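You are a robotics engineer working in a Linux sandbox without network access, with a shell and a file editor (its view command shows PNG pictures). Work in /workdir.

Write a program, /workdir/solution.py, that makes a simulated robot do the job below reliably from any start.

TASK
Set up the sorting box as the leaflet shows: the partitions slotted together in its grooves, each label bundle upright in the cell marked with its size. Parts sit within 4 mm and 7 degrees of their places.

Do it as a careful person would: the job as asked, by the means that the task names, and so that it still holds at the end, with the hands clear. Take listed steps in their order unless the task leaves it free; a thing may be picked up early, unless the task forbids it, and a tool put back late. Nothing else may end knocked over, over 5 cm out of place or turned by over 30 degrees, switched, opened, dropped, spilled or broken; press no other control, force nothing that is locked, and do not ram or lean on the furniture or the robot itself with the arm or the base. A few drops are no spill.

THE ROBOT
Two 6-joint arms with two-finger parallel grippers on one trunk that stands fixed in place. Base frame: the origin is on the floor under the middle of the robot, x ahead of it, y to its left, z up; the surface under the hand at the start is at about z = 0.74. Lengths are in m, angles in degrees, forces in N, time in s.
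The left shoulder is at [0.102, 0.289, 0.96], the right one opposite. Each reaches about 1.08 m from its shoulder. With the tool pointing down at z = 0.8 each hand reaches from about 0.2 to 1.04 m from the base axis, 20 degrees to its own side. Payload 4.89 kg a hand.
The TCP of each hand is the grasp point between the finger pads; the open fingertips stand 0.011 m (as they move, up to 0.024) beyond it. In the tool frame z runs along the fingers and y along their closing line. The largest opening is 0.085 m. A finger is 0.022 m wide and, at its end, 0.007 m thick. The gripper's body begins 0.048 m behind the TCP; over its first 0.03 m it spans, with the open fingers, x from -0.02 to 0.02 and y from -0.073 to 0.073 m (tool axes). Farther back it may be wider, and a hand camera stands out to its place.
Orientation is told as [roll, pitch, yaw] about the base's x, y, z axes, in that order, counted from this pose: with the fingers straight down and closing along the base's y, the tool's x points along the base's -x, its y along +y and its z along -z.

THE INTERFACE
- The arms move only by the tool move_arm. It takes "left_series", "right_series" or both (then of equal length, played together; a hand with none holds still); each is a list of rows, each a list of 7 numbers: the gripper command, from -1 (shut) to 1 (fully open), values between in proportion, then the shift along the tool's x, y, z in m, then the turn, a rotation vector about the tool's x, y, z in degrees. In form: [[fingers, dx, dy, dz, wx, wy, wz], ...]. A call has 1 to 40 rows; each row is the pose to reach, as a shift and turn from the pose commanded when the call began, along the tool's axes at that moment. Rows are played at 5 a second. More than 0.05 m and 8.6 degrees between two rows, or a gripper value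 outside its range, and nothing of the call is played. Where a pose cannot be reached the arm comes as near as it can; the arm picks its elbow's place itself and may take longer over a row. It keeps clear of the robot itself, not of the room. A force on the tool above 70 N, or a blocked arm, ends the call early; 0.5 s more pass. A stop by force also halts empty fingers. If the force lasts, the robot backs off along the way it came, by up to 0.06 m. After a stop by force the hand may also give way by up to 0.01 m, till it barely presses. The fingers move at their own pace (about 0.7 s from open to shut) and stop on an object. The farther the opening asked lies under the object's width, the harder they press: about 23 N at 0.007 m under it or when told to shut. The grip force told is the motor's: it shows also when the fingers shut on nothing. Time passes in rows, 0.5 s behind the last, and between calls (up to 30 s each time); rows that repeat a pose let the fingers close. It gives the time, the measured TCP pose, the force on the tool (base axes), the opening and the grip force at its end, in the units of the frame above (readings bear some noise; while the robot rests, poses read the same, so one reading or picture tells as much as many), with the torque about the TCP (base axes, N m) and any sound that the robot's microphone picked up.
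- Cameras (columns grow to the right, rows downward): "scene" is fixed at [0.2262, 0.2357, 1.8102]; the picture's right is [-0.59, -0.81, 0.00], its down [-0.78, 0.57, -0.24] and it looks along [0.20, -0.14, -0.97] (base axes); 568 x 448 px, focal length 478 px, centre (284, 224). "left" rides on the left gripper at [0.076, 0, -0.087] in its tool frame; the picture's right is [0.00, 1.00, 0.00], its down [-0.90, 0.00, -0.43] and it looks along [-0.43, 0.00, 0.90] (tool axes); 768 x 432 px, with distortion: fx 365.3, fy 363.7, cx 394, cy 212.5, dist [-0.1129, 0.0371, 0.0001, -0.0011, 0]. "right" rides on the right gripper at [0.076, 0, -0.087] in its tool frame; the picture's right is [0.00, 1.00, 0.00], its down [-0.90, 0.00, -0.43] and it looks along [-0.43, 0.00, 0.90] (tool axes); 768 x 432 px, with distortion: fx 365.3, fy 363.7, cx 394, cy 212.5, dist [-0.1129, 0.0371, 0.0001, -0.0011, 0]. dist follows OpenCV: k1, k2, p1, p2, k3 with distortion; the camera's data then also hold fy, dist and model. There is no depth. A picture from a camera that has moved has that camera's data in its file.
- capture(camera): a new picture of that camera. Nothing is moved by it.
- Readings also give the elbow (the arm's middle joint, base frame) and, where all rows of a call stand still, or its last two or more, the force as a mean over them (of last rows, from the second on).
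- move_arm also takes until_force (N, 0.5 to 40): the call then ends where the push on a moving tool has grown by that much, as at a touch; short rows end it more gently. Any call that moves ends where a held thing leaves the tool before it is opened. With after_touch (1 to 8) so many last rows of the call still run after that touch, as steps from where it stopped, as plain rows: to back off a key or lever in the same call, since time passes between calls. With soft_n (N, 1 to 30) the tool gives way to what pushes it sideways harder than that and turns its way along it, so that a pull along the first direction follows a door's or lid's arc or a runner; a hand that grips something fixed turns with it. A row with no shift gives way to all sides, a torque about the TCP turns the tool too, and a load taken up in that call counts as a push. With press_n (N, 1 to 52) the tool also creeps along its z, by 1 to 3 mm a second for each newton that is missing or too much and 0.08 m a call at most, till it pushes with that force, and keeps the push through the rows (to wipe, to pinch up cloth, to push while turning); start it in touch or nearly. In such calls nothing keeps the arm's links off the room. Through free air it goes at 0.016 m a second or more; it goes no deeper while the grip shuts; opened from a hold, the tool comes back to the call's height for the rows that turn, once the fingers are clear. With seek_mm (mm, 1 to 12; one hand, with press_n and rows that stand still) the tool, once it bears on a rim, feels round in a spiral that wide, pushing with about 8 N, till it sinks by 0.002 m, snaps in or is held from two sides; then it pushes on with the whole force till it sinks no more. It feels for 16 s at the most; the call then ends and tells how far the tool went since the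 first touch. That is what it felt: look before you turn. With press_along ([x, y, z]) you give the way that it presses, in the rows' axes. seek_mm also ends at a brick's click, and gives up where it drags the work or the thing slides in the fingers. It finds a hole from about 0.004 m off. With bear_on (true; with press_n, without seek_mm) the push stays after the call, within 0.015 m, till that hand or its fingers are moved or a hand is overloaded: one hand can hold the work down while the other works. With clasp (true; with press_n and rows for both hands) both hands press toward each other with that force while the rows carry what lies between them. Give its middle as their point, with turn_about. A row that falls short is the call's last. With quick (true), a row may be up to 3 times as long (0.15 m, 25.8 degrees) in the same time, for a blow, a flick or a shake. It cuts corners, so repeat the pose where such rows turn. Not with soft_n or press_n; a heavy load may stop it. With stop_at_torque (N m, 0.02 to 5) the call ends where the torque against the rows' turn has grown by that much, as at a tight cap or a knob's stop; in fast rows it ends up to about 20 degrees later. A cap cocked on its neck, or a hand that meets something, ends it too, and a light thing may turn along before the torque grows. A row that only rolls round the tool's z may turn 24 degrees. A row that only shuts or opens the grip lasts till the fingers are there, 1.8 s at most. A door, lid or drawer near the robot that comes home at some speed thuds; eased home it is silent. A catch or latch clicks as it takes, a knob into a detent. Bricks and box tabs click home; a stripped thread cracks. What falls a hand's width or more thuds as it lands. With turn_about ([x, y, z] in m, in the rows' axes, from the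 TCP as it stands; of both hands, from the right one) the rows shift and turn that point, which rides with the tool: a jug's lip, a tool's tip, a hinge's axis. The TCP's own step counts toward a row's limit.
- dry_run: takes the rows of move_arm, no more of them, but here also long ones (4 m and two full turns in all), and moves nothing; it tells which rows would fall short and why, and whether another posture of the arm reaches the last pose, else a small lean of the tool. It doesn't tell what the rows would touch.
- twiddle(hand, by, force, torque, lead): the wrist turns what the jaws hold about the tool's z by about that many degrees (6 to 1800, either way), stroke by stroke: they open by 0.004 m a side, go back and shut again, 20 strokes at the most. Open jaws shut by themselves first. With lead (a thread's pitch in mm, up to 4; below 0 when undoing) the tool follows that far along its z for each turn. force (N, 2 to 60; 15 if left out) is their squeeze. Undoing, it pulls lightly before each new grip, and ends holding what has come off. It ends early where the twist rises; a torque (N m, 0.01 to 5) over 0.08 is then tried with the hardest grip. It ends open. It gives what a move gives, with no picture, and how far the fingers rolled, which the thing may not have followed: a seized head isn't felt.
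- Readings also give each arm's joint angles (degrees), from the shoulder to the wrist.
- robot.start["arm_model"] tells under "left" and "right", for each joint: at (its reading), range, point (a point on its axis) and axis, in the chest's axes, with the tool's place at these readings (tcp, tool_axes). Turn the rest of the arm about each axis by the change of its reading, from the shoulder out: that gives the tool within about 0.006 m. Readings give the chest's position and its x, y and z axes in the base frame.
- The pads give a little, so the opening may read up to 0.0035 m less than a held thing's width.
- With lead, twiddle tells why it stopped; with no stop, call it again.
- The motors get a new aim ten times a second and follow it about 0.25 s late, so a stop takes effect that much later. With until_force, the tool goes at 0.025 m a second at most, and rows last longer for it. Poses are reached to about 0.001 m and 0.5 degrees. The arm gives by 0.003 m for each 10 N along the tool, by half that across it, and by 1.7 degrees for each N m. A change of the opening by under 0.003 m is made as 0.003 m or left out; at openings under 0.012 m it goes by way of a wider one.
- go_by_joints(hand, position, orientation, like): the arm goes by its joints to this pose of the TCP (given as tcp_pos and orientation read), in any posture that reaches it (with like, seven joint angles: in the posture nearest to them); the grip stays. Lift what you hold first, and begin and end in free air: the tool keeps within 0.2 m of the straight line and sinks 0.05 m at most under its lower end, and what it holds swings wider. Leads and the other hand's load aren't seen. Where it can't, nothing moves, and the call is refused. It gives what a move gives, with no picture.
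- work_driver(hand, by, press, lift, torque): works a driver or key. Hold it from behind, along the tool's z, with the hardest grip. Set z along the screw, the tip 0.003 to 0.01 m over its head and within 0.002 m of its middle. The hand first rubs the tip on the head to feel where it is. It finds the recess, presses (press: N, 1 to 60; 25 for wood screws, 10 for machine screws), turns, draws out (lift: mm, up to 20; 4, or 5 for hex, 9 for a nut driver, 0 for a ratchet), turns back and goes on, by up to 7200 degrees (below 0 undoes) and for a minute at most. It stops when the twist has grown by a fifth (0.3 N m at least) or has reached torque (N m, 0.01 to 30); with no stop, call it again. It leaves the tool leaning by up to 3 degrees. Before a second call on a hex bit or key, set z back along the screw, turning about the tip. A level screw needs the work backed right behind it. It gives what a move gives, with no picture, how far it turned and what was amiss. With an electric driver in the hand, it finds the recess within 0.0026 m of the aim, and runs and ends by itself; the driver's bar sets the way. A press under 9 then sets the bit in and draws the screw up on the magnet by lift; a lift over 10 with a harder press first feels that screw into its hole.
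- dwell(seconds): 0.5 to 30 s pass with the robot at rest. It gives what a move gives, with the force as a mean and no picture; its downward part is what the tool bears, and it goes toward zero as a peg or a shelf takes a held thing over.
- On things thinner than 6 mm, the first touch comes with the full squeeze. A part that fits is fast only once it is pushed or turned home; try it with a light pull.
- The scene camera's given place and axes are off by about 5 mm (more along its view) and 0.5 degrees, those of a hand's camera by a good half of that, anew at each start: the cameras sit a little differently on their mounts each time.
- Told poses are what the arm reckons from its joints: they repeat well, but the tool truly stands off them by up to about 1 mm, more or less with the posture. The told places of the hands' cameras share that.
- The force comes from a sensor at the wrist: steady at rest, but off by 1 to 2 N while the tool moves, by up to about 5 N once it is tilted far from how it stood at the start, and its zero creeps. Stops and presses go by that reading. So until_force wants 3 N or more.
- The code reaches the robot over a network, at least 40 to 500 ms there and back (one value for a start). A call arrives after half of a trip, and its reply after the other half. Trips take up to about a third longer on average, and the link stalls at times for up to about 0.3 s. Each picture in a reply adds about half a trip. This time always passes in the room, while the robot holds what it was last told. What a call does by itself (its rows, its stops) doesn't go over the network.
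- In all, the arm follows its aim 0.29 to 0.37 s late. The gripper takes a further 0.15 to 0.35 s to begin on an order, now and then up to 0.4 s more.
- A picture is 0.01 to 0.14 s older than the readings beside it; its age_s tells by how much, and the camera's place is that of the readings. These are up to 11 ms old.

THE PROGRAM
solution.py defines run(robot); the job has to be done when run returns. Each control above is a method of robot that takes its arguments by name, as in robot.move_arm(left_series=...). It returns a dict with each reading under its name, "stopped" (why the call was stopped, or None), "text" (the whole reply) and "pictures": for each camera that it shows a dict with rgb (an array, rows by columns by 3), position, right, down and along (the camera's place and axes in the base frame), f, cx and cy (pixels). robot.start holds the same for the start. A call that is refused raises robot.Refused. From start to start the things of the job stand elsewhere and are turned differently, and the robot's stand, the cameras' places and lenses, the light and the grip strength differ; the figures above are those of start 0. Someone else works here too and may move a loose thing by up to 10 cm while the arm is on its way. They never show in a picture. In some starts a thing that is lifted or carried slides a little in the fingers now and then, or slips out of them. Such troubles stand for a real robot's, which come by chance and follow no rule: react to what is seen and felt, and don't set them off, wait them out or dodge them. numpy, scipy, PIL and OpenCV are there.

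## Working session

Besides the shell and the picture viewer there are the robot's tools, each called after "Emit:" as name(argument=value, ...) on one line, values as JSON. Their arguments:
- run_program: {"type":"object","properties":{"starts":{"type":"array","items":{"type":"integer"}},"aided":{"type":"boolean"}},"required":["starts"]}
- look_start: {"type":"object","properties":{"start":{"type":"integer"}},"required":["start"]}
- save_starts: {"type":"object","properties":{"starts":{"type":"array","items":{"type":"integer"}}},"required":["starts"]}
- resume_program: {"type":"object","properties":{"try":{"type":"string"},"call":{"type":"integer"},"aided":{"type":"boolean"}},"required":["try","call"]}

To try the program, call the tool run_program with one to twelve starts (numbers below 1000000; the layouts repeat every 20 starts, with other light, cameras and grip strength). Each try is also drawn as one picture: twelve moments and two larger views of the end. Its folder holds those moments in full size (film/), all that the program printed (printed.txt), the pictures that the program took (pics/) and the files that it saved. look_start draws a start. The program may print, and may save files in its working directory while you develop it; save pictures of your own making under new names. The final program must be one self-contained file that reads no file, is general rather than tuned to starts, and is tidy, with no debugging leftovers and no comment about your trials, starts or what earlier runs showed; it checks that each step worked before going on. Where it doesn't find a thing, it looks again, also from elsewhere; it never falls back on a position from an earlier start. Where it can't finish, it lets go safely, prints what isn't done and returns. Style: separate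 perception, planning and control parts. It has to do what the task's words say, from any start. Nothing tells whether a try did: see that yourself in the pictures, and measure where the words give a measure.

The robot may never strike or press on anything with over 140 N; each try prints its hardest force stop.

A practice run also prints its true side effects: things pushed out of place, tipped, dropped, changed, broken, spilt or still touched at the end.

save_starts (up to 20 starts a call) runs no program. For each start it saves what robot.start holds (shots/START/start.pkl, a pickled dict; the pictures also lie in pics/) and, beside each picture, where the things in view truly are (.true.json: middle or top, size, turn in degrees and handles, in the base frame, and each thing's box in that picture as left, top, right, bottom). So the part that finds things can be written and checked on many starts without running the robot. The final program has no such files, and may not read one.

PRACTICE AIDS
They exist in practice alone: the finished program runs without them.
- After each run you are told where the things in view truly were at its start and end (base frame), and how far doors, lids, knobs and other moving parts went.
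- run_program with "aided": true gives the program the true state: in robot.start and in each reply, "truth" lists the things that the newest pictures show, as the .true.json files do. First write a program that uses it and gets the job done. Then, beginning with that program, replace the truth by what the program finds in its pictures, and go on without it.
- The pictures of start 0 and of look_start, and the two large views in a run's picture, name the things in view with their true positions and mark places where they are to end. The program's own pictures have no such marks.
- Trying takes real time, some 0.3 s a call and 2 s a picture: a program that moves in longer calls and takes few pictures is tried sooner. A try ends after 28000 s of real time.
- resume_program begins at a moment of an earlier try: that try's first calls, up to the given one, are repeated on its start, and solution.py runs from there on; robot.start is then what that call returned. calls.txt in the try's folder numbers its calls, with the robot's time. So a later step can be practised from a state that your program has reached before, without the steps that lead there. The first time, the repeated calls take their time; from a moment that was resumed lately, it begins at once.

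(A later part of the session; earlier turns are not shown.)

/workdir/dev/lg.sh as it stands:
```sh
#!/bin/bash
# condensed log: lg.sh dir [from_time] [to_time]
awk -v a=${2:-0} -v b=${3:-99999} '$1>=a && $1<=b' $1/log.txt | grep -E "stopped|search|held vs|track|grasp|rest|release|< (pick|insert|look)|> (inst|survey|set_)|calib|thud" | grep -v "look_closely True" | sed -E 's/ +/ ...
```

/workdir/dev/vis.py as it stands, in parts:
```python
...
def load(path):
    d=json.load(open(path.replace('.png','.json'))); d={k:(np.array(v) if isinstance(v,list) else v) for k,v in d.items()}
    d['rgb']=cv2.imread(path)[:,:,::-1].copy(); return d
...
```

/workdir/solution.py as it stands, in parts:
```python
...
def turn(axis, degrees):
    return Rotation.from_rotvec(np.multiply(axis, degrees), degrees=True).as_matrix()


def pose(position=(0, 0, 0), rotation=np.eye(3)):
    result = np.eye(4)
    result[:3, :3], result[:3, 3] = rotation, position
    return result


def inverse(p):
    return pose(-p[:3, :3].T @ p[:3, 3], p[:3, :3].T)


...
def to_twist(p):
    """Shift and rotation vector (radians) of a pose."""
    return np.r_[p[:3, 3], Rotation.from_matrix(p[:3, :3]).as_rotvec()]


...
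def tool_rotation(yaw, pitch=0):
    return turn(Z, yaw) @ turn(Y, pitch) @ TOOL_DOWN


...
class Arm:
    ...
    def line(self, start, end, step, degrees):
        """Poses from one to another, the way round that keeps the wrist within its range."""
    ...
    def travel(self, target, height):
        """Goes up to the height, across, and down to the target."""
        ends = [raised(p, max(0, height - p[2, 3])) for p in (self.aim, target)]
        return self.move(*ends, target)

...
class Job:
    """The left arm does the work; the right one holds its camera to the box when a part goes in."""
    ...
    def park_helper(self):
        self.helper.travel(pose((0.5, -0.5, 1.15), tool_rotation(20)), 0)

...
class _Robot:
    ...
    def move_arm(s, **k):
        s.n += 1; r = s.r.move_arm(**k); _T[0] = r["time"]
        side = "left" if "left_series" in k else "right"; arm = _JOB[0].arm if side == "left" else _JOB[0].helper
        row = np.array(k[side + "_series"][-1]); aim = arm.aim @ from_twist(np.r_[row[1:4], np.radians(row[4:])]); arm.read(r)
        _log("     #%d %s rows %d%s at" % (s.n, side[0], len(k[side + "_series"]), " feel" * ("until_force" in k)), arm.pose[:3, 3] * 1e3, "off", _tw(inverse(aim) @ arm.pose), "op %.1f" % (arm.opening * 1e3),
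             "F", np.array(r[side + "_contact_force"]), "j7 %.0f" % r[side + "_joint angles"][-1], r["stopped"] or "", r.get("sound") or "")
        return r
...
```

Emit:
run_program(starts=[40,42,43,45,46,54])

```text
start 40: the program ran to its end; ended at 529 s after 248 calls; force stops 0; side effects: none; picture: runs/011_start40/film.png
truly, at the start (base frame, m): long partition middle [0.505, 0.218, 0.766], turned -90.0 degrees; cross partition middle [0.43, 0.218, 0.77], turned -90.0 degrees; cross partition middle [0.355, 0.218, 0.77], turned -90.0 degrees; label bundle middle [0.554, 0.111, 0.773], turned -98.0 degrees; label bundle middle [0.53, 0.01, 0.773], turned -154.0 degrees; label bundle middle [0.534, -0.173, 0.773], turned -54.0 degrees; label bundle middle [0.322, 0.141, 0.773], turned 175.0 degrees; label bundle middle [0.273, -0.003, 0.77], turned -35.0 degrees; label bundle middle [0.319, -0.153, 0.773], turned 45.0 degrees; folded teal t-shirt middle [0.435, 0.436, 0.77], turned -89.0 degrees; folded teal t-shirt middle [0.441, 0.442, 0.75], turned -91.0 degrees; sorting box leaflet middle [0.733, 0.048, 0.873], turned -100.0 degrees; red t-shirt middle [0.585, -0.327, 0.767], its own corners (two of the hem, then the upper outer ends) [[0.675, -0.308, 0.746], [0.604, -0.249, 0.759], [0.53, -0.24, 0.755], [0.621, -0.429, 0.745]], the middle of its top edge [0.478, -0.295, 0.758], 24% lying open; sorting box middle [0.43, 0.055, 0.772], turned -90.0 degrees; shirt tray middle [0.47, -0.335, 0.76], turned -90.0 degrees; sorting board middle [0.425, 0.06, 0.749], turned -90.0 degrees
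truly, at the end (base frame, m): long partition middle [0.432, 0.054, 0.778], turned 89.0 degrees; cross partition middle [0.432, 0.03, 0.782], turned 179.0 degrees; cross partition middle [0.432, 0.078, 0.782], turned 179.0 degrees; label bundle middle [0.45, 0.101, 0.785], turned -91.0 degrees; label bundle middle [0.449, 0.054, 0.785], turned 89.0 degrees; label bundle middle [0.449, 0.005, 0.785], turned -91.0 degrees; label bundle middle [0.414, 0.102, 0.785], turned 89.0 degrees; label bundle middle [0.414, 0.055, 0.785], turned -91.0 degrees; label bundle middle [0.413, 0.007, 0.785], turned 89.0 degrees; sorting box middle [0.432, 0.054, 0.772], turned -91.0 degrees; sorting board middle [0.425, 0.06, 0.749], turned -90.0 degrees; sorting box leaflet middle [0.733, 0.048, 0.873], turned -100.0 degrees; yellow t-shirt middle [0.36, -0.327, 0.766], its own corners (two of the hem, then the upper outer ends) [[0.416, -0.282, 0.76], [0.414, -0.314, 0.745], [0.357, -0.299, 0.745], [0.414, -0.431, 0.745]], the middle of its top edge [0.326, -0.343, 0.748], 23% lying open; shirt tray middle [0.47, -0.335, 0.76], turned -90.0 degrees; label feeder middle [0.576, -0.585, 0.777], turned -90.0 degrees; red t-shirt middle [0.585, -0.327, 0.767], its own corners (two of the hem, then the upper outer ends) [[0.675, -0.308, 0.746], [0.604, -0.249, 0.759], [0.53, -0.24, 0.755], [0.621, -0.429, 0.745]], the middle of its top edge [0.478, -0.295, 0.758], 24% lying open
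calls 248 pics 83 cpu 36

start 42: the program ran to its end; ended at 692 s after 321 calls; force stops 0; side effects: none; picture: runs/011_start42/film.png
truly, at the start (base frame, m): long partition middle [0.605, 0.168, 0.766], turned -90.0 degrees; cross partition middle [0.53, 0.168, 0.77], turned -90.0 degrees; cross partition middle [0.455, 0.168, 0.77], turned -90.0 degrees; label bundle middle [0.702, -0.167, 0.755], turned 106.0 degrees; label bundle middle [0.534, -0.138, 0.773], turned 148.0 degrees; label bundle middle [0.626, -0.053, 0.773], turned 123.0 degrees; label bundle middle [0.39, 0.092, 0.773], turned -171.0 degrees; label bundle middle [0.648, 0.102, 0.773], turned -60.0 degrees; label bundle middle [0.346, -0.233, 0.755], turned -56.0 degrees; folded teal t-shirt middle [0.535, 0.386, 0.77], turned -89.0 degrees; folded teal t-shirt middle [0.541, 0.391, 0.75], turned -91.0 degrees; red t-shirt middle [0.685, -0.378, 0.767], its own corners (two of the hem, then the upper outer ends) [[0.774, -0.358, 0.746], [0.704, -0.299, 0.759], [0.63, -0.29, 0.755], [0.72, -0.479, 0.745]], the middle of its top edge [0.578, -0.345, 0.758], 24% lying open; yellow t-shirt middle [0.46, -0.377, 0.766], its own corners (two of the hem, then the upper outer ends) [[0.516, -0.332, 0.76], [0.513, -0.364, 0.745], [0.457, -0.349, 0.745], [0.514, -0.481, 0.745]], the middle of its top edge [0.426, -0.393, 0.748], 23% lying open; shirt tray middle [0.57, -0.385, 0.76], turned -90.0 degrees; sorting box middle [0.53, 0.005, 0.772], turned -90.0 degrees; sorting box leaflet middle [0.811, 0.074, 0.873], turned -93.0 degrees
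truly, at the end (base frame, m): long partition middle [0.531, 0.005, 0.778], turned 90.0 degrees; cross partition middle [0.531, 0.029, 0.782], turned 180.0 degrees; cross partition middle [0.531, -0.019, 0.782], turned 180.0 degrees; label bundle middle [0.55, 0.052, 0.785], turned -91.0 degrees; label bundle middle [0.549, 0.005, 0.785], turned 90.0 degrees; label bundle middle [0.55, -0.043, 0.785], turned 89.0 degrees; label bundle middle [0.513, 0.052, 0.785], turned 90.0 degrees; label bundle middle [0.513, 0.004, 0.785], turned -91.0 degrees; label bundle middle [0.513, -0.043, 0.785], turned 89.0 degrees; sorting box middle [0.531, 0.005, 0.772], turned -90.0 degrees; sorting board middle [0.525, 0.01, 0.749], turned -90.0 degrees; sorting box leaflet middle [0.811, 0.074, 0.873], turned -93.0 degrees; yellow t-shirt middle [0.46, -0.377, 0.766], its own corners (two of the hem, then the upper outer ends) [[0.516, -0.332, 0.76], [0.513, -0.364, 0.745], [0.457, -0.349, 0.745], [0.514, -0.481, 0.745]], the middle of its top edge [0.426, -0.393, 0.748], 23% lying open; shirt tray middle [0.57, -0.385, 0.76], turned -90.0 degrees; red t-shirt middle [0.685, -0.378, 0.767], its own corners (two of the hem, then the upper outer ends) [[0.774, -0.358, 0.746], [0.704, -0.299, 0.759], [0.63, -0.29, 0.755], [0.72, -0.479, 0.745]], the middle of its top edge [0.578, -0.345, 0.758], 24% lying open; label feeder middle [0.676, -0.635, 0.777], turned -90.0 degrees
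calls 321 pics 93 cpu 40

start 43: the program ran to its end; ended at 409 s after 212 calls; force stops 0; side effects: none; picture: runs/011_start43/film.png
truly, at the start (base frame, m): long partition middle [0.505, 0.068, 0.766], turned -90.0 degrees; cross partition middle [0.43, 0.068, 0.77], turned -90.0 degrees; cross partition middle [0.355, 0.068, 0.77], turned -90.0 degrees; label bundle middle [0.515, -0.047, 0.773], turned 48.0 degrees; label bundle middle [0.247, -0.139, 0.755], turned -126.0 degrees; label bundle middle [0.435, -0.225, 0.773], turned -92.0 degrees; label bundle middle [0.539, -0.179, 0.773], turned 115.0 degrees; label bundle middle [0.458, -0.329, 0.773], turned -176.0 degrees; label bundle middle [0.286, -0.031, 0.773], turned 97.0 degrees; folded teal t-shirt middle [0.435, 0.286, 0.77], turned -89.0 degrees; folded teal t-shirt middle [0.441, 0.291, 0.75], turned -91.0 degrees; sorting box middle [0.43, -0.095, 0.772], turned -90.0 degrees; sorting box leaflet middle [0.742, -0.111, 0.873], turned -96.0 degrees; sorting board middle [0.425, -0.09, 0.749], turned -90.0 degrees; red t-shirt middle [0.585, -0.478, 0.767], its own corners (two of the hem, then the upper outer ends) [[0.674, -0.458, 0.746], [0.604, -0.399, 0.759], [0.53, -0.39, 0.755], [0.62, -0.579, 0.745]], the middle of its top edge [0.478, -0.445, 0.758], 24% lying open; shirt tray middle [0.47, -0.485, 0.76], turned -90.0 degrees
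truly, at the end (base frame, m): long partition middle [0.428, -0.094, 0.778], turned -90.0 degrees; cross partition middle [0.427, -0.07, 0.782], turned 0.0 degrees; cross partition middle [0.428, -0.117, 0.782], turned 0.0 degrees; label bundle middle [0.446, -0.046, 0.785], turned 91.0 degrees; label bundle middle [0.328, -0.294, 0.764], turned -90.0 degrees; label bundle middle [0.435, -0.225, 0.773], turned -92.0 degrees; label bundle middle [0.539, -0.179, 0.773], turned 115.0 degrees; label bundle middle [0.458, -0.329, 0.773], turned -176.0 degrees; label bundle middle [0.286, -0.031, 0.773], turned 97.0 degrees; yellow t-shirt middle [0.36, -0.477, 0.766], its own corners (two of the hem, then the upper outer ends) [[0.416, -0.432, 0.76], [0.413, -0.464, 0.745], [0.357, -0.449, 0.745], [0.414, -0.581, 0.745]], the middle of its top edge [0.326, -0.493, 0.748], 23% lying open; sorting box middle [0.428, -0.094, 0.772], turned -90.0 degrees; sorting board middle [0.425, -0.09, 0.749], turned -90.0 degrees; shirt tray middle [0.47, -0.485, 0.76], turned -90.0 degrees; red t-shirt middle [0.585, -0.478, 0.767], its own corners (two of the hem, then the upper outer ends) [[0.674, -0.458, 0.746], [0.604, -0.399, 0.759], [0.53, -0.39, 0.755], [0.62, -0.579, 0.745]], the middle of its top edge [0.478, -0.445, 0.758], 24% lying open; label feeder middle [0.576, -0.735, 0.777], turned -90.0 degrees
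Not done: the bundle M could not be put in
calls 212 pics 61 cpu 30

start 45: the program ran to its end; ended at 107 s after 46 calls; force stops 0; side effects: none; picture: runs/011_start45/film.png
truly, at the start (base frame, m): long partition middle [0.555, 0.268, 0.766], turned -90.0 degrees; cross partition middle [0.48, 0.268, 0.77], turned -90.0 degrees; cross partition middle [0.405, 0.268, 0.77], turned -90.0 degrees; label bundle middle [0.36, 0.041, 0.773], turned 46.0 degrees; label bundle middle [0.598, 0.056, 0.773], turned -151.0 degrees; label bundle middle [0.589, -0.081, 0.773], turned 139.0 degrees; label bundle middle [0.365, 0.254, 0.773], turned 72.0 degrees; label bundle middle [0.433, -0.028, 0.773], turned -171.0 degrees; label bundle middle [0.358, -0.037, 0.773], turned 31.0 degrees; sorting box middle [0.48, 0.105, 0.772], turned -90.0 degrees; sorting board middle [0.475, 0.11, 0.749], turned -90.0 degrees; sorting box leaflet middle [0.793, 0.11, 0.873], turned -80.0 degrees; folded teal t-shirt middle [0.485, 0.486, 0.77], turned -89.0 degrees; folded teal t-shirt middle [0.491, 0.491, 0.75], turned -91.0 degrees; red t-shirt middle [0.635, -0.278, 0.767], its own corners (two of the hem, then the upper outer ends) [[0.724, -0.258, 0.746], [0.654, -0.199, 0.759], [0.58, -0.19, 0.755], [0.67, -0.379, 0.745]], the middle of its top edge [0.528, -0.245, 0.758], 24% lying open; shirt tray middle [0.52, -0.285, 0.76], turned -90.0 degrees
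truly, at the end (base frame, m): long partition middle [0.48, 0.105, 0.778], turned 90.0 degrees; cross partition middle [0.48, 0.268, 0.77], turned -90.0 degrees; label bundle middle [0.36, 0.041, 0.773], turned 46.0 degrees; label bundle middle [0.598, 0.056, 0.773], turned -151.0 degrees; label bundle middle [0.589, -0.081, 0.773], turned 139.0 degrees; label bundle middle [0.433, -0.028, 0.773], turned -171.0 degrees; label bundle middle [0.358, -0.037, 0.773], turned 31.0 degrees; sorting box middle [0.48, 0.105, 0.772], turned -90.0 degrees; sorting board middle [0.475, 0.11, 0.749], turned -90.0 degrees; sorting box leaflet middle [0.793, 0.11, 0.873], turned -80.0 degrees; label feeder middle [0.626, -0.535, 0.777], turned -90.0 degrees; folded teal t-shirt middle [0.485, 0.486, 0.77], turned -89.0 degrees; yellow t-shirt middle [0.41, -0.277, 0.766], its own corners (two of the hem, then the upper outer ends) [[0.466, -0.232, 0.76], [0.463, -0.264, 0.745], [0.407, -0.249, 0.745], [0.464, -0.381, 0.745]], the middle of its top edge [0.376, -0.293, 0.748], 23% lying open; shirt tray middle [0.52, -0.285, 0.76], turned -90.0 degrees; red t-shirt middle [0.635, -0.278, 0.767], its own corners (two of the hem, then the upper outer ends) [[0.724, -0.258, 0.746], [0.654, -0.199, 0.759], [0.58, -0.19, 0.755], [0.67, -0.379, 0.745]], the middle of its top edge [0.528, -0.245, 0.758], 24% lying open
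Not done: there is no room to take the left cross partition
calls 46 pics 17 cpu 17

start 46: the program ran to its end; ended at 613 s after 291 calls; force stops 0; side effects: none; picture: runs/011_start46/film.png
truly, at the start (base frame, m): long partition middle [0.555, 0.168, 0.766], turned -90.0 degrees; cross partition middle [0.48, 0.168, 0.77], turned -90.0 degrees; cross partition middle [0.405, 0.168, 0.77], turned -90.0 degrees; label bundle middle [0.321, -0.032, 0.77], turned -48.0 degrees; label bundle middle [0.349, -0.16, 0.773], turned 116.0 degrees; label bundle middle [0.595, -0.018, 0.773], turned 98.0 degrees; label bundle middle [0.465, -0.104, 0.773], turned -175.0 degrees; label bundle middle [0.597, 0.118, 0.773], turned 174.0 degrees; label bundle middle [0.569, -0.175, 0.773], turned -1.0 degrees; red t-shirt middle [0.635, -0.378, 0.767], its own corners (two of the hem, then the upper outer ends) [[0.724, -0.358, 0.746], [0.654, -0.299, 0.759], [0.58, -0.29, 0.755], [0.67, -0.479, 0.745]], the middle of its top edge [0.528, -0.345, 0.758], 24% lying open; shirt tray middle [0.52, -0.385, 0.76], turned -90.0 degrees; yellow t-shirt middle [0.41, -0.377, 0.766], its own corners (two of the hem, then the upper outer ends) [[0.466, -0.332, 0.76], [0.463, -0.364, 0.745], [0.407, -0.349, 0.745], [0.464, -0.481, 0.745]], the middle of its top edge [0.376, -0.393, 0.748], 23% lying open; folded teal t-shirt middle [0.485, 0.386, 0.77], turned -89.0 degrees; folded teal t-shirt middle [0.491, 0.391, 0.75], turned -91.0 degrees; sorting box middle [0.48, 0.005, 0.772], turned -90.0 degrees; sorting box leaflet middle [0.788, -0.016, 0.873], turned -83.0 degrees
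truly, at the end (base frame, m): long partition middle [0.481, 0.004, 0.778], turned 90.0 degrees; cross partition middle [0.481, -0.02, 0.782], turned -180.0 degrees; cross partition middle [0.481, 0.028, 0.782], turned -180.0 degrees; label bundle middle [0.499, 0.052, 0.785], turned -90.0 degrees; label bundle middle [0.5, 0.004, 0.785], turned 90.0 degrees; label bundle middle [0.401, -0.196, 0.773], turned 0.0 degrees; label bundle middle [0.465, -0.104, 0.773], turned -176.0 degrees; label bundle middle [0.597, 0.118, 0.773], turned 174.0 degrees; label bundle middle [0.569, -0.175, 0.773], turned -1.0 degrees; yellow t-shirt middle [0.41, -0.377, 0.766], its own corners (two of the hem, then the upper outer ends) [[0.466, -0.332, 0.76], [0.463, -0.364, 0.745], [0.407, -0.349, 0.745], [0.464, -0.481, 0.745]], the middle of its top edge [0.376, -0.393, 0.748], 23% lying open; sorting box middle [0.481, 0.004, 0.772], turned -90.0 degrees; shirt tray middle [0.52, -0.385, 0.76], turned -90.0 degrees; sorting board middle [0.475, 0.01, 0.749], turned -90.0 degrees; red t-shirt middle [0.635, -0.378, 0.767], its own corners (two of the hem, then the upper outer ends) [[0.724, -0.358, 0.746], [0.654, -0.299, 0.759], [0.58, -0.29, 0.755], [0.67, -0.479, 0.745]], the middle of its top edge [0.528, -0.345, 0.758], 24% lying open; label feeder middle [0.626, -0.635, 0.777], turned -90.0 degrees; sorting box leaflet middle [0.788, -0.016, 0.873], turned -83.0 degrees
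Not done: the bundle L could not be put in
calls 291 pics 69 cpu 32

start 54: the program ran to its end; ended at 780 s after 375 calls; force stops 0; side effects: none; picture: runs/011_start54/film.png
truly, at the start (base frame, m): long partition middle [0.555, 0.168, 0.766], turned -90.0 degrees; cross partition middle [0.48, 0.168, 0.77], turned -90.0 degrees; cross partition middle [0.405, 0.168, 0.77], turned -90.0 degrees; label bundle middle [0.597, -0.137, 0.773], turned 108.0 degrees; label bundle middle [0.414, -0.225, 0.773], turned 122.0 degrees; label bundle middle [0.386, -0.146, 0.773], turned -166.0 degrees; label bundle middle [0.37, 0.031, 0.773], turned -121.0 degrees; label bundle middle [0.515, -0.167, 0.773], turned 116.0 degrees; label bundle middle [0.354, 0.158, 0.773], turned -131.0 degrees; sorting box leaflet middle [0.765, -0.033, 0.873], turned -92.0 degrees; folded teal t-shirt middle [0.485, 0.386, 0.77], turned -89.0 degrees; red t-shirt middle [0.635, -0.378, 0.767], its own corners (two of the hem, then the upper outer ends) [[0.724, -0.358, 0.746], [0.654, -0.299, 0.759], [0.58, -0.29, 0.755], [0.67, -0.479, 0.745]], the middle of its top edge [0.528, -0.345, 0.758], 24% lying open; folded teal t-shirt middle [0.491, 0.391, 0.75], turned -91.0 degrees; shirt tray middle [0.52, -0.385, 0.76], turned -90.0 degrees; sorting box middle [0.48, 0.005, 0.772], turned -90.0 degrees; yellow t-shirt middle [0.41, -0.377, 0.766], its own corners (two of the hem, then the upper outer ends) [[0.466, -0.332, 0.76], [0.463, -0.364, 0.745], [0.407, -0.349, 0.745], [0.464, -0.481, 0.745]], the middle of its top edge [0.376, -0.393, 0.748], 23% lying open
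truly, at the end (base frame, m): long partition middle [0.481, 0.003, 0.778], turned 90.0 degrees; cross partition middle [0.481, -0.022, 0.782], turned -180.0 degrees; cross partition middle [0.48, 0.027, 0.782], turned -179.0 degrees; label bundle middle [0.499, 0.05, 0.785], turned 90.0 degrees; label bundle middle [0.499, 0.003, 0.785], turned 91.0 degrees; label bundle middle [0.499, -0.046, 0.785], turned 90.0 degrees; label bundle middle [0.463, 0.05, 0.785], turned 89.0 degrees; label bundle middle [0.463, 0.002, 0.785], turned 89.0 degrees; label bundle middle [0.46, -0.196, 0.773], turned 180.0 degrees; yellow t-shirt middle [0.41, -0.377, 0.766], its own corners (two of the hem, then the upper outer ends) [[0.466, -0.332, 0.76], [0.463, -0.364, 0.745], [0.407, -0.349, 0.745], [0.464, -0.481, 0.745]], the middle of its top edge [0.376, -0.393, 0.748], 23% lying open; sorting box middle [0.481, 0.003, 0.772], turned -90.0 degrees; shirt tray middle [0.52, -0.385, 0.76], turned -90.0 degrees; sorting board middle [0.475, 0.01, 0.749], turned -90.0 degrees; red t-shirt middle [0.635, -0.378, 0.767], its own corners (two of the hem, then the upper outer ends) [[0.724, -0.358, 0.746], [0.654, -0.299, 0.759], [0.58, -0.29, 0.755], [0.67, -0.479, 0.745]], the middle of its top edge [0.528, -0.345, 0.758], 24% lying open; sorting box leaflet middle [0.765, -0.033, 0.873], turned -92.0 degrees; label feeder middle [0.626, -0.635, 0.777], turned -90.0 degrees
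Not done: the bundle XXXL could not be put in
calls 375 pics 99 cpu 42
```

```bash
cd /workdir && for s in 43 46 54; do echo == $s; dev/lg.sh runs/011_start$s 0 | grep -v "held vs\|release\|search\|< insert True\|< pick True" | awk '/install (M|L|XXXL)$/{f=1} f' | tail -22 | cut -c1-120; done; echo; dev/lg.sh runs/011_start42 0 | grep -E "rest|stopped|search|survey" | cut -c1-140
```

```text
== 43
 353.8 track M True seated False [-200.5 117.5 -21.5] [-89.4 0.1 0.]
 353.8 grasp M ('[-4.9 0. 22.6] [100.8 -100.8 -41.8]', np.float64(0.042), np.float64(0.062), 3.75)
 353.8 rest [328.6 -293.3 772.5] [0. 0. 180.]
 360.9 < pick False
 362.3 grasp M ('[9.9 0. 17.7] [100.8 100.8 41.8]', np.float64(0.042), np.float64(0.062), 5.5)
 362.3 rest [328.6 -293.3 772.5] [0. 0. 0.]
 370.4 track M True seated False [-200.4 117.4 -21.2] [-90.2 -0. 0.2]
 370.4 grasp M ('[9.9 0. 17.7] [100.8 100.8 41.8]', np.float64(0.042), np.float64(0.062), 5.5)
 370.4 rest [328.6 -293.3 772.5] [0. 0. 0.]
 377.0 < pick False
 378.4 grasp M ('[-9.9 0. 37.5] [100.8 100.8 41.8]', np.float64(0.042), np.float64(0.062), 5.5)
 378.4 rest [328.6 -293.3 772.5] [0. 0. 0.]
 385.7 track M True seated False [-200.4 117.3 -20.5] [-90.3 0. 0.1]
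 385.7 grasp M ('[-9.9 0. 37.5] [100.8 100.8 41.8]', np.float64(0.042), np.float64(0.062), 5.5)
 385.7 rest [328.6 -293.3 772.5] [0. 0. 0.]
 392.4 < pick False
 393.7 grasp M ('[9.9 0. 37.5] [100.8 -100.8 -41.8]', np.float64(0.042), np.float64(0.062), 5.5)
 393.7 rest [328.6 -293.3 772.5] [0. 0. 180.]
 401.4 track M True seated False [-200.5 117.5 -21.1] [-90.1 -0.1 0.3]
 401.4 grasp M ('[9.9 0. 37.5] [100.8 -100.8 -41.8]', np.float64(0.042), np.float64(0.062), 5.5)
 401.4 rest [328.6 -293.3 772.5] [0. 0. 180.]
 408.1 < pick False
== 46
 527.5 rest [402.1 -195.7 773.4] [180. 0. 0.]
 539.6 > set_down L
 545.2 #257 l rows 16 feel at [402. -195.8 807.8] off [0.1 -0.1 -1.7] [0. -0.1 0.1] op 30.0 F [-0.2 -0.6 0.8] j7 50 stop
 552.1 grasp L None
 552.1 grasp L ('[0. 0. 34.7] [0. 0. 180.]', np.float64(0.03), np.float64(0.05), 0.0)
 552.1 rest [402.1 -195.7 773.4] [180. 0. 0.]
 559.2 track L True seated False [-151.3 98.5 -12.3] [127. -127.3 -0.3]
 559.2 grasp L None
 559.2 grasp L ('[0. 0. 34.7] [0. 0. 180.]', np.float64(0.03), np.float64(0.05), 0.0)
 559.2 rest [402.1 -195.7 773.4] [180. 0. 0.]
 571.4 > set_down L
 576.9 #272 l rows 16 feel at [402.2 -195.2 808.3] off [-0.1 0.5 -2.2] [0. -0. -0.1] op 30.0 F [-0.2 -0.3 0.6] j7 50 sto
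 583.8 grasp L None
 583.8 grasp L ('[0. 0. 34.7] [0. 0. 180.]', np.float64(0.03), np.float64(0.05), 0.0)
 583.8 rest [402.1 -195.7 773.4] [180. 0. 0.]
 590.7 track L True seated False [-150.8 98.6 -12.2] [126.7 -127.3 -0.6]
 590.7 grasp L None
 590.7 grasp L ('[0. 0. 34.7] [0. 0. 180.]', np.float64(0.03), np.float64(0.05), 0.0)
 590.7 rest [402.1 -195.7 773.4] [180. 0. 0.]
 602.2 > set_down L
 603.6 #286 l rows 5 at [401.9 -196.2 833.3] off [0.2 -0.5 -0.2] [0. -0. -0.1] op 0.0 F [-0.3 0. 0.2] j7 50 stopped in r
 606.0 #287 l rows 16 feel at [402. -196.2 821.3] off [0.1 -0.5 -15.2] [0. 0. -0.1] op 0.0 F [-0.5 0. 1.6] j7 50 stopped
== 54
 689.2 track XXXL True seated False [151.2 -3.6 -12.7] [-127. -127.3 0.]
 689.2 grasp XXXL None
 689.2 grasp XXXL ('[0. 0. 34.7] [0. 0. 180.]', np.float64(0.03), np.float64(0.05), 0.0)
 689.2 rest [461.3 -195.6 774.9] [180. 0. 0.]
 701.7 > set_down XXXL
 707.6 #341 l rows 16 feel at [461.2 -196. 809.4] off [0.1 -0.4 -1.8] [-0. -0.1 -0.1] op 29.9 F [-0.4 0.2 0.9] j7 46 sto
 714.5 grasp XXXL None
 714.5 grasp XXXL ('[0. 0. 34.7] [0. 0. 180.]', np.float64(0.03), np.float64(0.05), 0.0)
 714.5 rest [461.3 -195.6 774.9] [180. 0. 0.]
 722.5 track XXXL True seated False [151.4 -3.7 -13.6] [-126.3 -128.1 -0.1]
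 722.5 grasp XXXL None
 722.5 grasp XXXL ('[0. 0. 34.7] [0. 0. 180.]', np.float64(0.03), np.float64(0.05), 0.0)
 722.5 rest [461.3 -195.6 774.9] [180. 0. 0.]
 733.9 > set_down XXXL
 746.5 grasp XXXL None
 746.5 grasp XXXL ('[0. 0. 34.7] [0. 0. 180.]', np.float64(0.03), np.float64(0.05), 0.0)
 746.5 rest [461.3 -195.6 774.9] [180. 0. 0.]
 754.2 track XXXL True seated False [-151.2 3.3 -14.] [127.3 -127. -0.]
 754.2 grasp XXXL None
 754.2 grasp XXXL ('[0. 0. 34.7] [0. 0. 180.]', np.float64(0.03), np.float64(0.05), 0.0)
 754.2 rest [461.3 -195.6 774.9] [180. 0. 0.]
 766.7 > set_down XXXL

 0.0 > survey
 6.5 search box q1.06 [528.5 3.7 748.] [-0. -0.1 -90.1]
 31.5 search S q0.99 [701.1 -166.9 754.7] [60.7 80.7 80.6]
 31.5 search M q1.04 [533.1 -138.2 772.3] [-0.4 -0.2 -32.]
 31.5 search L q1.03 [625.5 -53.1 772.3] [-0.5 -0.1 122.8]
 31.5 search XL q0.88 [389.1 92.3 771.8] [-0.2 -0.2 9.1]
 31.5 search XXL q1.01 [647.8 102.2 772.] [-0.6 -0.4 119.4]
 31.5 search XXXL q1.00 [345.2 -233.4 753.9] [49.3 93.6 93.]
 31.5 search long q0.98 [604.8 168.5 748.] [-0.3 -0. 90.]
 31.5 search left cross q0.96 [529.5 168.3 748.3] [0. -0.1 90.]
 31.5 search right cross q0.88 [454.2 168.4 748.3] [0.2 0.2 90.]
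 203.8 rest [430.5 -174.8 763.5] [69.3 -69.3 -69.3]
 210.5 rest [430.5 -174.8 763.5] [69.3 -69.3 -69.3]
 234.1 #105 l rows 16 feel at [430.6 -175.5 784.9] off [0.1 0.7 -2.1] [-0. -0.3 -0.1] op 42.0 F [0.1 0.2 1.3] j7 -133 stopped in row 15 (lef
 241.1 rest [430.5 -174.8 772.5] [0. 0. 0.]
 249.5 rest [430.5 -174.8 772.5] [0. 0. 0.]
 273.6 #121 l rows 16 feel at [430.4 -155.6 793.] off [2.3 0.1 -1.9] [0.3 -0. -0.1] op 42.0 F [1. 2.1 0.6] j7 133 stopped in row 15 (left ha
 534.7 rest [430.9 -195.1 763.5] [-69.3 -69.3 69.3]
 542.0 rest [430.9 -195.1 763.5] [-69.3 -69.3 69.3]
 561.0 #257 l rows 16 feel at [431. -195.6 784.1] off [-0.5 0.1 -2.1] [0. 0.1 -0.] op 47.9 F [0.1 -0.8 0.7] j7 -42 stopped in row 15 (left h
 568.0 rest [430.9 -195.1 772.5] [0. 0. 0.]
 574.4 rest [430.9 -195.1 772.5] [0. 0. 0.]
 583.8 rest [430.9 -195.1 772.5] [0. 0. 180.]
 592.6 rest [430.9 -195.1 772.5] [0. 0. 180.]
 602.0 rest [430.9 -195.1 772.5] [0. 0. 0.]
 612.3 rest [430.9 -195.1 772.5] [0. 0. 0.]
 636.4 #292 l rows 16 feel at [430.6 -214.8 786.8] off [2.5 -0.3 -2.8] [-0.1 -0.2 -0.1] op 42.0 F [-0.9 -0.9 0.7] j7 -25 stopped in row 14 (
```

```bash
cd /workdir && dev/lg.sh runs/011_start46 270 400 | cut -c1-200; W=260 dev/lg.sh runs/011_start46 602 604; grep -v capture runs/011_start43/log.txt | awk '$1>=353 && $1<=361' | cut -c1-260; echo; grep -v capture runs/011_start42/log.txt | awk '$1>=570 && $1<=584' | cut -c1-260; dev/lg.sh runs/011_start54 330 560| grep -v "held vs\|release"
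```

```text
 275.1 held vs seat True [-0.3 -0. 53.4] [0.3 0.1 0.]
 279.8 held vs seat True [0. -0.1 28.1] [0.2 -0.2 0.]
 279.8 release height 0.0
 289.3 < insert True
 289.3 track M True seated True [0.3 -0.6 0.2] [0.4 -0.9 -0.2]
 289.3 > install L
 294.7 grasp L ('[0. 0. 34.7] [0. 0. 0.]', np.float64(0.03), np.float64(0.05), 0.0)
 294.7 rest [402.1 -195.7 773.4] [180. 0. 0.]
 302.0 track L True seated False [25.8 -96.1 -12.] [179. 12.5 0.2]
 302.0 grasp L ('[0. 0. 34.7] [0. 0. 0.]', np.float64(0.03), np.float64(0.05), 0.0)
 302.0 rest [402.1 -195.7 773.4] [180. 0. 0.]
 313.6 < pick True
 313.6 > set_down L
 321.5 #152 l rows 16 feel at [402.8 -195.8 808.] off [0.7 0.1 -1.9] [0. 0.1 -0.1] op 30.0 F [-0.4 -0.3 1.3] j7 -130 stopped in row 15 (left hand): th
 328.6 grasp L None
 328.6 grasp L ('[0. 0. 34.7] [0. 0. 180.]', np.float64(0.03), np.float64(0.05), 0.0)
 328.6 rest [402.1 -195.7 773.4] [180. 0. 0.]
 336.9 track L True seated False [-151.6 97.6 -12.1] [126.8 -127.5 -0.3]
 336.9 grasp L None
 336.9 grasp L ('[0. 0. 34.7] [0. 0. 180.]', np.float64(0.03), np.float64(0.05), 0.0)
 336.9 rest [402.1 -195.7 773.4] [180. 0. 0.]
 349.3 < pick True
 349.3 > set_down L
 354.2 #167 l rows 16 feel at [402.3 -196.2 813.7] off [-0.2 -0.5 -7.6] [0.3 0.1 0.1] op 30.0 F [0.2 -0.4 0.1] j7 50 stopped in row 12 (left hand): th
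 361.2 grasp L None
 361.2 grasp L ('[0. 0. 34.7] [0. 0. 180.]', np.float64(0.03), np.float64(0.05), 0.0)
 361.2 rest [402.1 -195.7 773.4] [180. 0. 0.]
 367.9 track L True seated False [-152. 98. -12.3] [127.3 -127.2 -0.1]
 367.9 grasp L None
 367.9 grasp L ('[0. 0. 34.7] [0. 0. 180.]', np.float64(0.03), np.float64(0.05), 0.0)
 367.9 rest [402.1 -195.7 773.4] [180. 0. 0.]
 379.2 < pick True
 379.2 > set_down L
 384.8 #182 l rows 16 feel at [401.9 -195.5 808.5] off [0.2 0.2 -2.4] [-0. 0. 0.2] op 30.0 F [-0.6 -0.2 0.9] j7 50 stopped in row 15 (left hand): the 
 391.9 grasp L None
 391.9 grasp L ('[0. 0. 34.7] [0. 0. 180.]', np.float64(0.03), np.float64(0.05), 0.0)
 391.9 rest [402.1 -195.7 773.4] [180. 0. 0.]
 399.4 track L True seated False [-151.5 98.5 -12.7] [126.9 -127.4 -0.2]
 399.4 grasp L None
 399.4 grasp L ('[0. 0. 34.7] [0. 0. 180.]', np.float64(0.03), np.float64(0.05), 0.0)
 399.4 rest [402.1 -195.7 773.4] [180. 0. 0.]
 602.2 < pick True
 602.2 > set_down L
 603.6 #286 l rows 5 at [401.9 -196.2 833.3] off [0.2 -0.5 -0.2] [0. -0. -0.1] op 0.0 F [-0.3 0. 0.2] j7 50 stopped in row 5 (left hand): the held thing left the tool; the commanded pose is now the measured one 
 353.8      #179 l rows 14 at [ 332.3 -293.6  878.4] off [ 4.   0.1 10.1] [ 0.   0.1 -0.1] op 85.0 F [-1.1  0.5 -1. ] j7 -121  
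 353.8    follow bundle M q0.99 [ 0.   0.2 -0.1] [0.4 0.2 0. ]
 353.8   track bundle M True seated False [-200.5  117.5  -21.5] [-89.4   0.1   0. ]
 353.8  < look_closely True
 353.8   grasp bundle M ('[-4.9  0.  22.6] [ 100.8 -100.8  -41.8]', np.float64(0.042), np.float64(0.062), 3.75)
 353.8   rest [ 328.6 -293.3  772.5] [  0.   0. 180.]
 353.8 > pick bundle M
 356.0      #181 l rows 12 at [ 312.5 -293.2  879.9] off [ 65.7  -0.1 -37. ] [  0.2 -20.6  -0.1] op 62.3 F [-0.6 -0.2 -0.8] j7 -115  
 356.0 > let_go
 357.9      #182 l rows 5 at [ 312.6 -293.2  879.9] off [ 0.1 -0.   0. ] [0. 0. 0.] op 62.3 F [-0.6 -0.2 -0.5] j7 -115  
 359.8      #183 l rows 6 at [ 298.6 -293.   909.9] off [-0.6 -0.2  1.9] [0. 0. 0.] op 62.3 F [-0.2 -0.1 -1.3] j7 -114  
 360.9      #184 l rows 2 at [ 298.6 -293.   909.8] off [-0.6 -0.2  1.7] [0. 0. 0.] op 62.3 F [-0.2 -0.3 -1. ] j7 -114  
 360.9  < let_go None
 360.9  < pick False

 570.6      #262 l rows 5 at [ 430.9 -195.2  888. ] off [-0.1 -0.   0.5] [-0.   0.1  0.2] op 85.0 F [-0.4 -0.3 -0.5] j7 -32  
 574.4      #264 l rows 14 at [ 430.9 -195.1  888.1] off [ 0.  -0.   0.4] [-0.1 -0.   0. ] op 85.0 F [ 0.2 -0.1  0.1] j7 48  
 574.4    follow bundle XXXL q1.06 [-1.   0.3  0.8] [-0.2  0.3  0.3]
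 574.4   track bundle XXXL True seated False [-153.5   81.9  -21.4] [-90.1   0.2   0.2]
 574.4  < look_closely True
 574.4   grasp bundle XXXL ('[-0.   0.  27.6] [100.8 100.8  41.8]', np.float64(0.042), np.float64(0.062), 2.0)
 574.4   rest [ 430.9 -195.1  772.5] [0. 0. 0.]
 574.4 > pick bundle XXXL
 578.2      #266 l rows 12 at [ 385.9 -195.8  826.2] off [-13.5  -0.3 -13.2] [ 0.1 -0.1  0.1] op 62.4 F [-0.9  0.5 -1.1] j7 54  
 578.2 > let_go
 579.9      #267 l rows 5 at [ 385.9 -195.7  826.5] off [-11.7  -0.1 -11.4] [0.1 0.  0.1] op 62.4 F [-1.   0.5 -1.1] j7 54  
 580.9      #268 l rows 6 at [ 385.9 -195.7  826.5] off [-9.9 -0.1 25.3] [0.1 0.  0.1] op 62.4 F [-0.9  0.4 -1. ] j7 54  
 582.4      #269 l rows 4 at [ 385.5 -195.5  888.6] off [ 0.2  0.2 -0.3] [0. 0. 0.] op 62.4 F [-1.   0.2 -2.3] j7 54  
 582.4  < let_go None
 582.4  < pick False
 583.8      #270 r rows 3 at [ 500.  -499.7 1149.8] off [-0.1  0.3  0.2] [-0.  -0.1 -0.2] op 85.0 F [ 0.1 -0.2 -0.2] j7 -48  
 583.8   grasp bundle XXXL ('[ 0.   0.  27.6] [ 100.8 -100.8  -41.8]', np.float64(0.042), np.float64(0.062), 2.0)
 583.8   rest [ 430.9 -195.1  772.5] [  0.   0. 180.]
 583.8 > look_closely bundle XXXL
 350.7 < insert True
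 350.7 track L True seated True [0.3 -0.1 -0.] [-0.2 0.5 -0.2]
 350.7 > install XL
 356.3 grasp XL ('[0. 0. 34.7] [0. 180. 0.]', np.float64(0.03), np.float64(0.05), 0.0)
 362.9 track XL True seated False [-20. 92.3 -12.8] [0.6 0. -31.1]
 362.9 grasp XL ('[0. 0. 34.7] [0. 180. 0.]', np.float64(0.03), np.float64(0.05), 0.0)
 375.1 < pick True
 401.6 < insert True
 401.6 track XL True seated True [0.3 0.4 -0.1] [0.2 0.4 -1.7]
 401.6 > install XXL
 407.2 grasp XXL ('[0. 0. 34.7] [180. -0. 0.]', np.float64(0.03), np.float64(0.05), 0.0)
 415.6 track XXL True seated False [-170.9 -51.1 -14.3] [0. -0. 26.5]
 415.6 grasp XXL ('[0. 0. 34.7] [180. -0. 0.]', np.float64(0.03), np.float64(0.05), 0.0)
 427.7 < pick True
 450.2 < insert True
 450.2 track XXL True seated True [-0.4 0.2 -0.1] [0. -0.5 -1.3]
 450.2 > install XXXL
 455.7 grasp XXXL ('[0. 0. 34.7] [0. 0. 180.]', np.float64(0.03), np.float64(0.05), 0.0)
 455.7 rest [461.3 -195.6 774.9] [180. 0. 0.]
 463.0 track XXXL True seated False [-203.2 -107.2 -13.7] [62.9 168.6 0.]
 463.0 grasp XXXL ('[0. 0. 34.7] [0. 0. 180.]', np.float64(0.03), np.float64(0.05), 0.0)
 463.0 rest [461.3 -195.6 774.9] [180. 0. 0.]
 475.4 < pick True
 475.4 > set_down XXXL
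 490.2 grasp XXXL None
 490.2 grasp XXXL ('[0. 0. 34.7] [0. 0. 180.]', np.float64(0.03), np.float64(0.05), 0.0)
 490.2 rest [461.3 -195.6 774.9] [180. 0. 0.]
 497.1 track XXXL True seated False [-151.1 3.7 -13.8] [127.3 -127. 0.]
 497.1 grasp XXXL None
 497.1 grasp XXXL ('[0. 0. 34.7] [0. 0. 180.]', np.float64(0.03), np.float64(0.05), 0.0)
 497.1 rest [461.3 -195.6 774.9] [180. 0. 0.]
 508.6 < pick True
 508.6 > set_down XXXL
 521.5 grasp XXXL None
 521.5 grasp XXXL ('[0. 0. 34.7] [0. 0. 180.]', np.float64(0.03), np.float64(0.05), 0.0)
 521.5 rest [461.3 -195.6 774.9] [180. 0. 0.]
 528.4 track XXXL True seated False [151.4 -3.2 -13.6] [-126.2 -128.1 0.]
 528.4 grasp XXXL None
 528.4 grasp XXXL ('[0. 0. 34.7] [0. 0. 180.]', np.float64(0.03), np.float64(0.05), 0.0)
 528.4 rest [461.3 -195.6 774.9] [180. 0. 0.]
 540.0 < pick True
 540.0 > set_down XXXL
 552.8 grasp XXXL None
 552.8 grasp XXXL ('[0. 0. 34.7] [0. 0. 180.]', np.float64(0.03), np.float64(0.05), 0.0)
 552.8 rest [461.3 -195.6 774.9] [180. 0. 0.]
```

```bash
cd /workdir && python - <<'E'
import json,numpy as np
P=[]
for s in range(20):
    T=json.load(open(f'shots/{s}/pics/000_scene.true.json'))['things']
    b=[t for t in T if t['name']=='sorting box']; 
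    B=[t for t in T if t['name']=='label bundle']
    print(s,b[0]['centre'][:2] if b else None,[(t['centre'][:2],t['tilt']) for t in B if t['centre'][0]+t['centre'][1]*0.6<0.3])
E
cat src/[0-9]*.py > solution.py; cat >> solution.py <<'E'

def run(robot):
    job=Job(robot); arm=job.arm; job.park_helper()
    arm.travel(pose((0.45,0,0.95),tool_rotation(0)),1.1)
    out=open('reach.txt','w'); shown=set()
    def dry(t):
        ps=arm.line(arm.aim,t,0.1,30)
        rows=[[1.0,*w[:3].tolist(),*np.degrees(w[3:]).tolist()] for w in (to_twist(inverse(arm.aim)@p) for p in ps)]
        r=robot.dry_run(left_series=rows)
        print(t[:3,3],{k:v for k,v in r.items() if k!='pictures'},file=out); return r
    for name,R in (('y0',tool_rotation(0)),('y-90',tool_rotation(-90)),('lean-y',turn(X,45)@tool_rotation(-90)),('lean+y',turn(X,-45)@tool_rotation(-90)),('lean-x',turn(Y,-45)@tool_rotation(0))):
        print('##',name,file=out)
        for x in (0.22,0.28,0.34,0.4,0.46):
            for y in (-0.36,-0.28,-0.2,-0.12,0,0.12):
                dry(pose((x,y,0.89 if name[0]=='y' else 0.8),R))
    rows=[[1.0,0.04*k,-0.03*k,0,0,0,0] for k in range(1,10)]
    print(robot.move_arm(left_series=rows)['text'],file=out)
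E
```

```text
0 [0.43, 0.055] [([0.273, -0.003], 18), ([0.319, -0.153], 0)]
1 [0.43, -0.045] [([0.267, -0.034], 14), ([0.286, -0.136], 0)]
2 [0.53, 0.005] [([0.347, -0.233], 90)]
3 [0.43, -0.095] [([0.247, -0.138], 90), ([0.458, -0.329], 0), ([0.286, -0.031], 0)]
4 [0.43, 0.005] [([0.234, -0.21], 90)]
5 [0.48, 0.105] []
6 [0.48, 0.005] [([0.349, -0.16], 0)]
7 [0.48, 0.055] []
8 [0.43, -0.045] [([0.327, -0.118], 0), ([0.265, -0.268], 17)]
9 [0.43, 0.005] [([0.336, -0.164], 0), ([0.269, -0.036], 16), ([0.276, -0.1], 21)]
10 [0.43, -0.045] [([0.386, -0.25], 0), ([0.305, -0.227], 0), ([0.276, -0.137], 21)]
11 [0.53, -0.045] [([0.398, -0.218], 0)]
12 [0.48, -0.045] [([0.387, -0.273], 0), ([0.344, -0.191], 0)]
13 [0.48, 0.005] [([0.407, -0.222], 0), ([0.347, -0.115], 0)]
14 [0.48, 0.005] [([0.414, -0.225], 0), ([0.386, -0.146], 0)]
15 [0.43, 0.005] []
16 [0.48, 0.055] [([0.322, -0.176], 21)]
17 [0.48, 0.005] [([0.298, -0.188], 90)]
18 [0.48, 0.005] [([0.375, -0.192], 0)]
19 [0.48, -0.045] [([0.382, -0.151], 0)]
```

Emit:
run_program(starts=[43], aided=true)

```text
start 43: the program ran to its end; ended at 17 s after 153 calls; force stops 0; side effects: none; picture: runs/012_start43/film.png
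truly, at the start (base frame, m): long partition middle [0.505, 0.068, 0.766], turned -90.0 degrees; cross partition middle [0.43, 0.068, 0.77], turned -90.0 degrees; cross partition middle [0.355, 0.068, 0.77], turned -90.0 degrees; label bundle middle [0.515, -0.047, 0.773], turned 48.0 degrees; label bundle middle [0.247, -0.139, 0.755], turned -126.0 degrees; label bundle middle [0.435, -0.225, 0.773], turned -92.0 degrees; label bundle middle [0.539, -0.179, 0.773], turned 115.0 degrees; label bundle middle [0.458, -0.329, 0.773], turned -176.0 degrees; label bundle middle [0.286, -0.031, 0.773], turned 97.0 degrees; folded teal t-shirt middle [0.435, 0.286, 0.77], turned -89.0 degrees; folded teal t-shirt middle [0.441, 0.291, 0.75], turned -91.0 degrees; sorting box middle [0.43, -0.095, 0.772], turned -90.0 degrees; sorting box leaflet middle [0.742, -0.111, 0.873], turned -96.0 degrees; sorting board middle [0.425, -0.09, 0.749], turned -90.0 degrees; red t-shirt middle [0.585, -0.478, 0.767], its own corners (two of the hem, then the upper outer ends) [[0.674, -0.458, 0.746], [0.604, -0.399, 0.759], [0.53, -0.39, 0.755], [0.62, -0.579, 0.745]], the middle of its top edge [0.478, -0.445, 0.758], 24% lying open; shirt tray middle [0.47, -0.485, 0.76], turned -90.0 degrees
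truly, at the end (base frame, m): long partition middle [0.505, 0.068, 0.766], turned -90.0 degrees; cross partition middle [0.43, 0.068, 0.77], turned -90.0 degrees; cross partition middle [0.355, 0.068, 0.77], turned -90.0 degrees; label bundle middle [0.515, -0.047, 0.773], turned 48.0 degrees; label bundle middle [0.247, -0.139, 0.755], turned -126.0 degrees; label bundle middle [0.435, -0.225, 0.773], turned -92.0 degrees; label bundle middle [0.539, -0.179, 0.773], turned 115.0 degrees; label bundle middle [0.458, -0.329, 0.773], turned -176.0 degrees; label bundle middle [0.286, -0.031, 0.773], turned 97.0 degrees; sorting box middle [0.43, -0.095, 0.772], turned -90.0 degrees; sorting board middle [0.425, -0.09, 0.749], turned -90.0 degrees; yellow t-shirt middle [0.36, -0.477, 0.766], its own corners (two of the hem, then the upper outer ends) [[0.416, -0.432, 0.76], [0.413, -0.464, 0.745], [0.357, -0.449, 0.745], [0.414, -0.581, 0.745]], the middle of its top edge [0.326, -0.493, 0.748], 23% lying open; red t-shirt middle [0.585, -0.478, 0.767], its own corners (two of the hem, then the upper outer ends) [[0.674, -0.458, 0.746], [0.604, -0.399, 0.759], [0.53, -0.39, 0.755], [0.62, -0.579, 0.745]], the middle of its top edge [0.478, -0.445, 0.758], 24% lying open; shirt tray middle [0.47, -0.485, 0.76], turned -90.0 degrees; label feeder middle [0.576, -0.735, 0.777], turned -90.0 degrees
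```

```bash
cd /workdir && f=$(ls runs/*_start43/reach.txt | tail -1); sed -n '2,3p;7p' $f | cut -c1-900; tail -22 $f | head -8 | cut -c1-400
```

```text
[ 0.22 -0.36  0.89] {'stopped': None, 'text': 'left hand would fall short: row 4, 5 (row 4: the arm would meet the other arm; short by 0.047 m and 0.0 degrees; no clear posture reaches the last pose from here; it does with the tool turned by [0.0, 30.0, 0.0] degrees about the base axes)', 'left hand would fall short': 'row 4, 5 (row 4: the arm would meet the other arm; short by 0.047 m and 0.0 degrees; no clear posture reaches the last pose from here; it does with the tool turned by [0.0, 30.0, 0.0] degrees about the base axes)', 'truth': [{'name': 'long partition', 'centre': [0.505, 0.068, 0.766], 'size': [0.146, 0.003, 0.034], 'yaw': -90.0, 'tilt': 0, 'foot_top_z': [0.749, 0.783]}, {'name': 'cross partition', 'centre': [0.43, 0.068, 0.77], 'size': [0.074, 0.003, 0.043], 'yaw': -90.0, 'tilt': 0, 'foot_top_z': [0.749, 0.792]}, {'name': 'cross partition', 'centre': [0.355, 0.068, 0.77], '
[ 0.22 -0.28  0.89] {'stopped': None, 'text': 'left hand would fall short: row 4 (row 4: the arm would meet the other arm; short by 0.082 m and 0.0 degrees; no clear posture reaches the last pose from here)', 'left hand would fall short': 'row 4 (row 4: the arm would meet the other arm; short by 0.082 m and 0.0 degrees; no clear posture reaches the last pose from here)', 'truth': [{'name': 'long partition', 'centre': [0.505, 0.068, 0.766], 'size': [0.146, 0.003, 0.034], 'yaw': -90.0, 'tilt': 0, 'foot_top_z': [0.749, 0.783]}, {'name': 'cross partition', 'centre': [0.43, 0.068, 0.77], 'size': [0.074, 0.003, 0.043], 'yaw': -90.0, 'tilt': 0, 'foot_top_z': [0.749, 0.792]}, {'name': 'cross partition', 'centre': [0.355, 0.068, 0.77], 'size':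 [0.074, 0.003, 0.043], 'yaw': -90.0, 'tilt': 0, 'foot_top_z': [0.749, 0.792]}, {'name': 'label bundle', 'centre': [0.515, -0.047, 0.773], 'size': [0.042, 0
[0.22 0.12 0.89] {'stopped': None, 'text': 'every row is in reach', 'every row is in reach': '', 'truth': [{'name': 'long partition', 'centre': [0.505, 0.068, 0.766], 'size': [0.146, 0.003, 0.034], 'yaw': -90.0, 'tilt': 0, 'foot_top_z': [0.749, 0.783]}, {'name': 'cross partition', 'centre': [0.43, 0.068, 0.77], 'size': [0.074, 0.003, 0.043], 'yaw': -90.0, 'tilt': 0, 'foot_top_z': [0.749, 0.792]}, {'name': 'cross partition', 'centre': [0.355, 0.068, 0.77], 'size': [0.074, 0.003, 0.043], 'yaw': -90.0, 'tilt': 0, 'foot_top_z': [0.749, 0.792]}, {'name': 'label bundle', 'centre': [0.515, -0.047, 0.773], 'size': [0.042, 0.03, 0.048], 'yaw': 48.0, 'tilt': 0, 'foot_top_z': [0.749, 0.797]}, {'name': 'label bundle', 'centre': [0.247, -0.139, 0.755], 'size': [0.042, 0.03, 0.048], 'yaw': -126.0, 'tilt': 90, 'foot_top_z': [0.74, 0.77]}, {'name': 'label bundle', 'centre': [0.435, -0.225, 0.773], 'size
[0.46 0.12 0.8 ] {'stopped': None, 'text': 'every row is in reach', 'every row is in reach': '', 'truth': [{'name': 'long partition', 'centre': [0.505, 0.068, 0.766], 'size': [0.146, 0.003, 0.034], 'yaw': -90.0, 'tilt': 0, 'foot_top_z': [0.749, 0.783]}, {'name': 'cross partition', 'centre': [0.43, 0.068, 0.77], 'size': [0.074, 0.003, 0.043], 'yaw': -90.0, 'tilt': 0, 'foot_top_z': [0.749, 0.792]}, 
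time: 17.0
left_tcp_pos: [0.2064, -0.1825, 0.9497]
left_orientation: [0.1, 0.0, 0.0]
left_contact_force: [0.3, 0.3, -0.2]
left_ft_torque: [-0.03, 0.04, -0.01]
left_opening: 0.0853
left_grasp_force: 0.1
```

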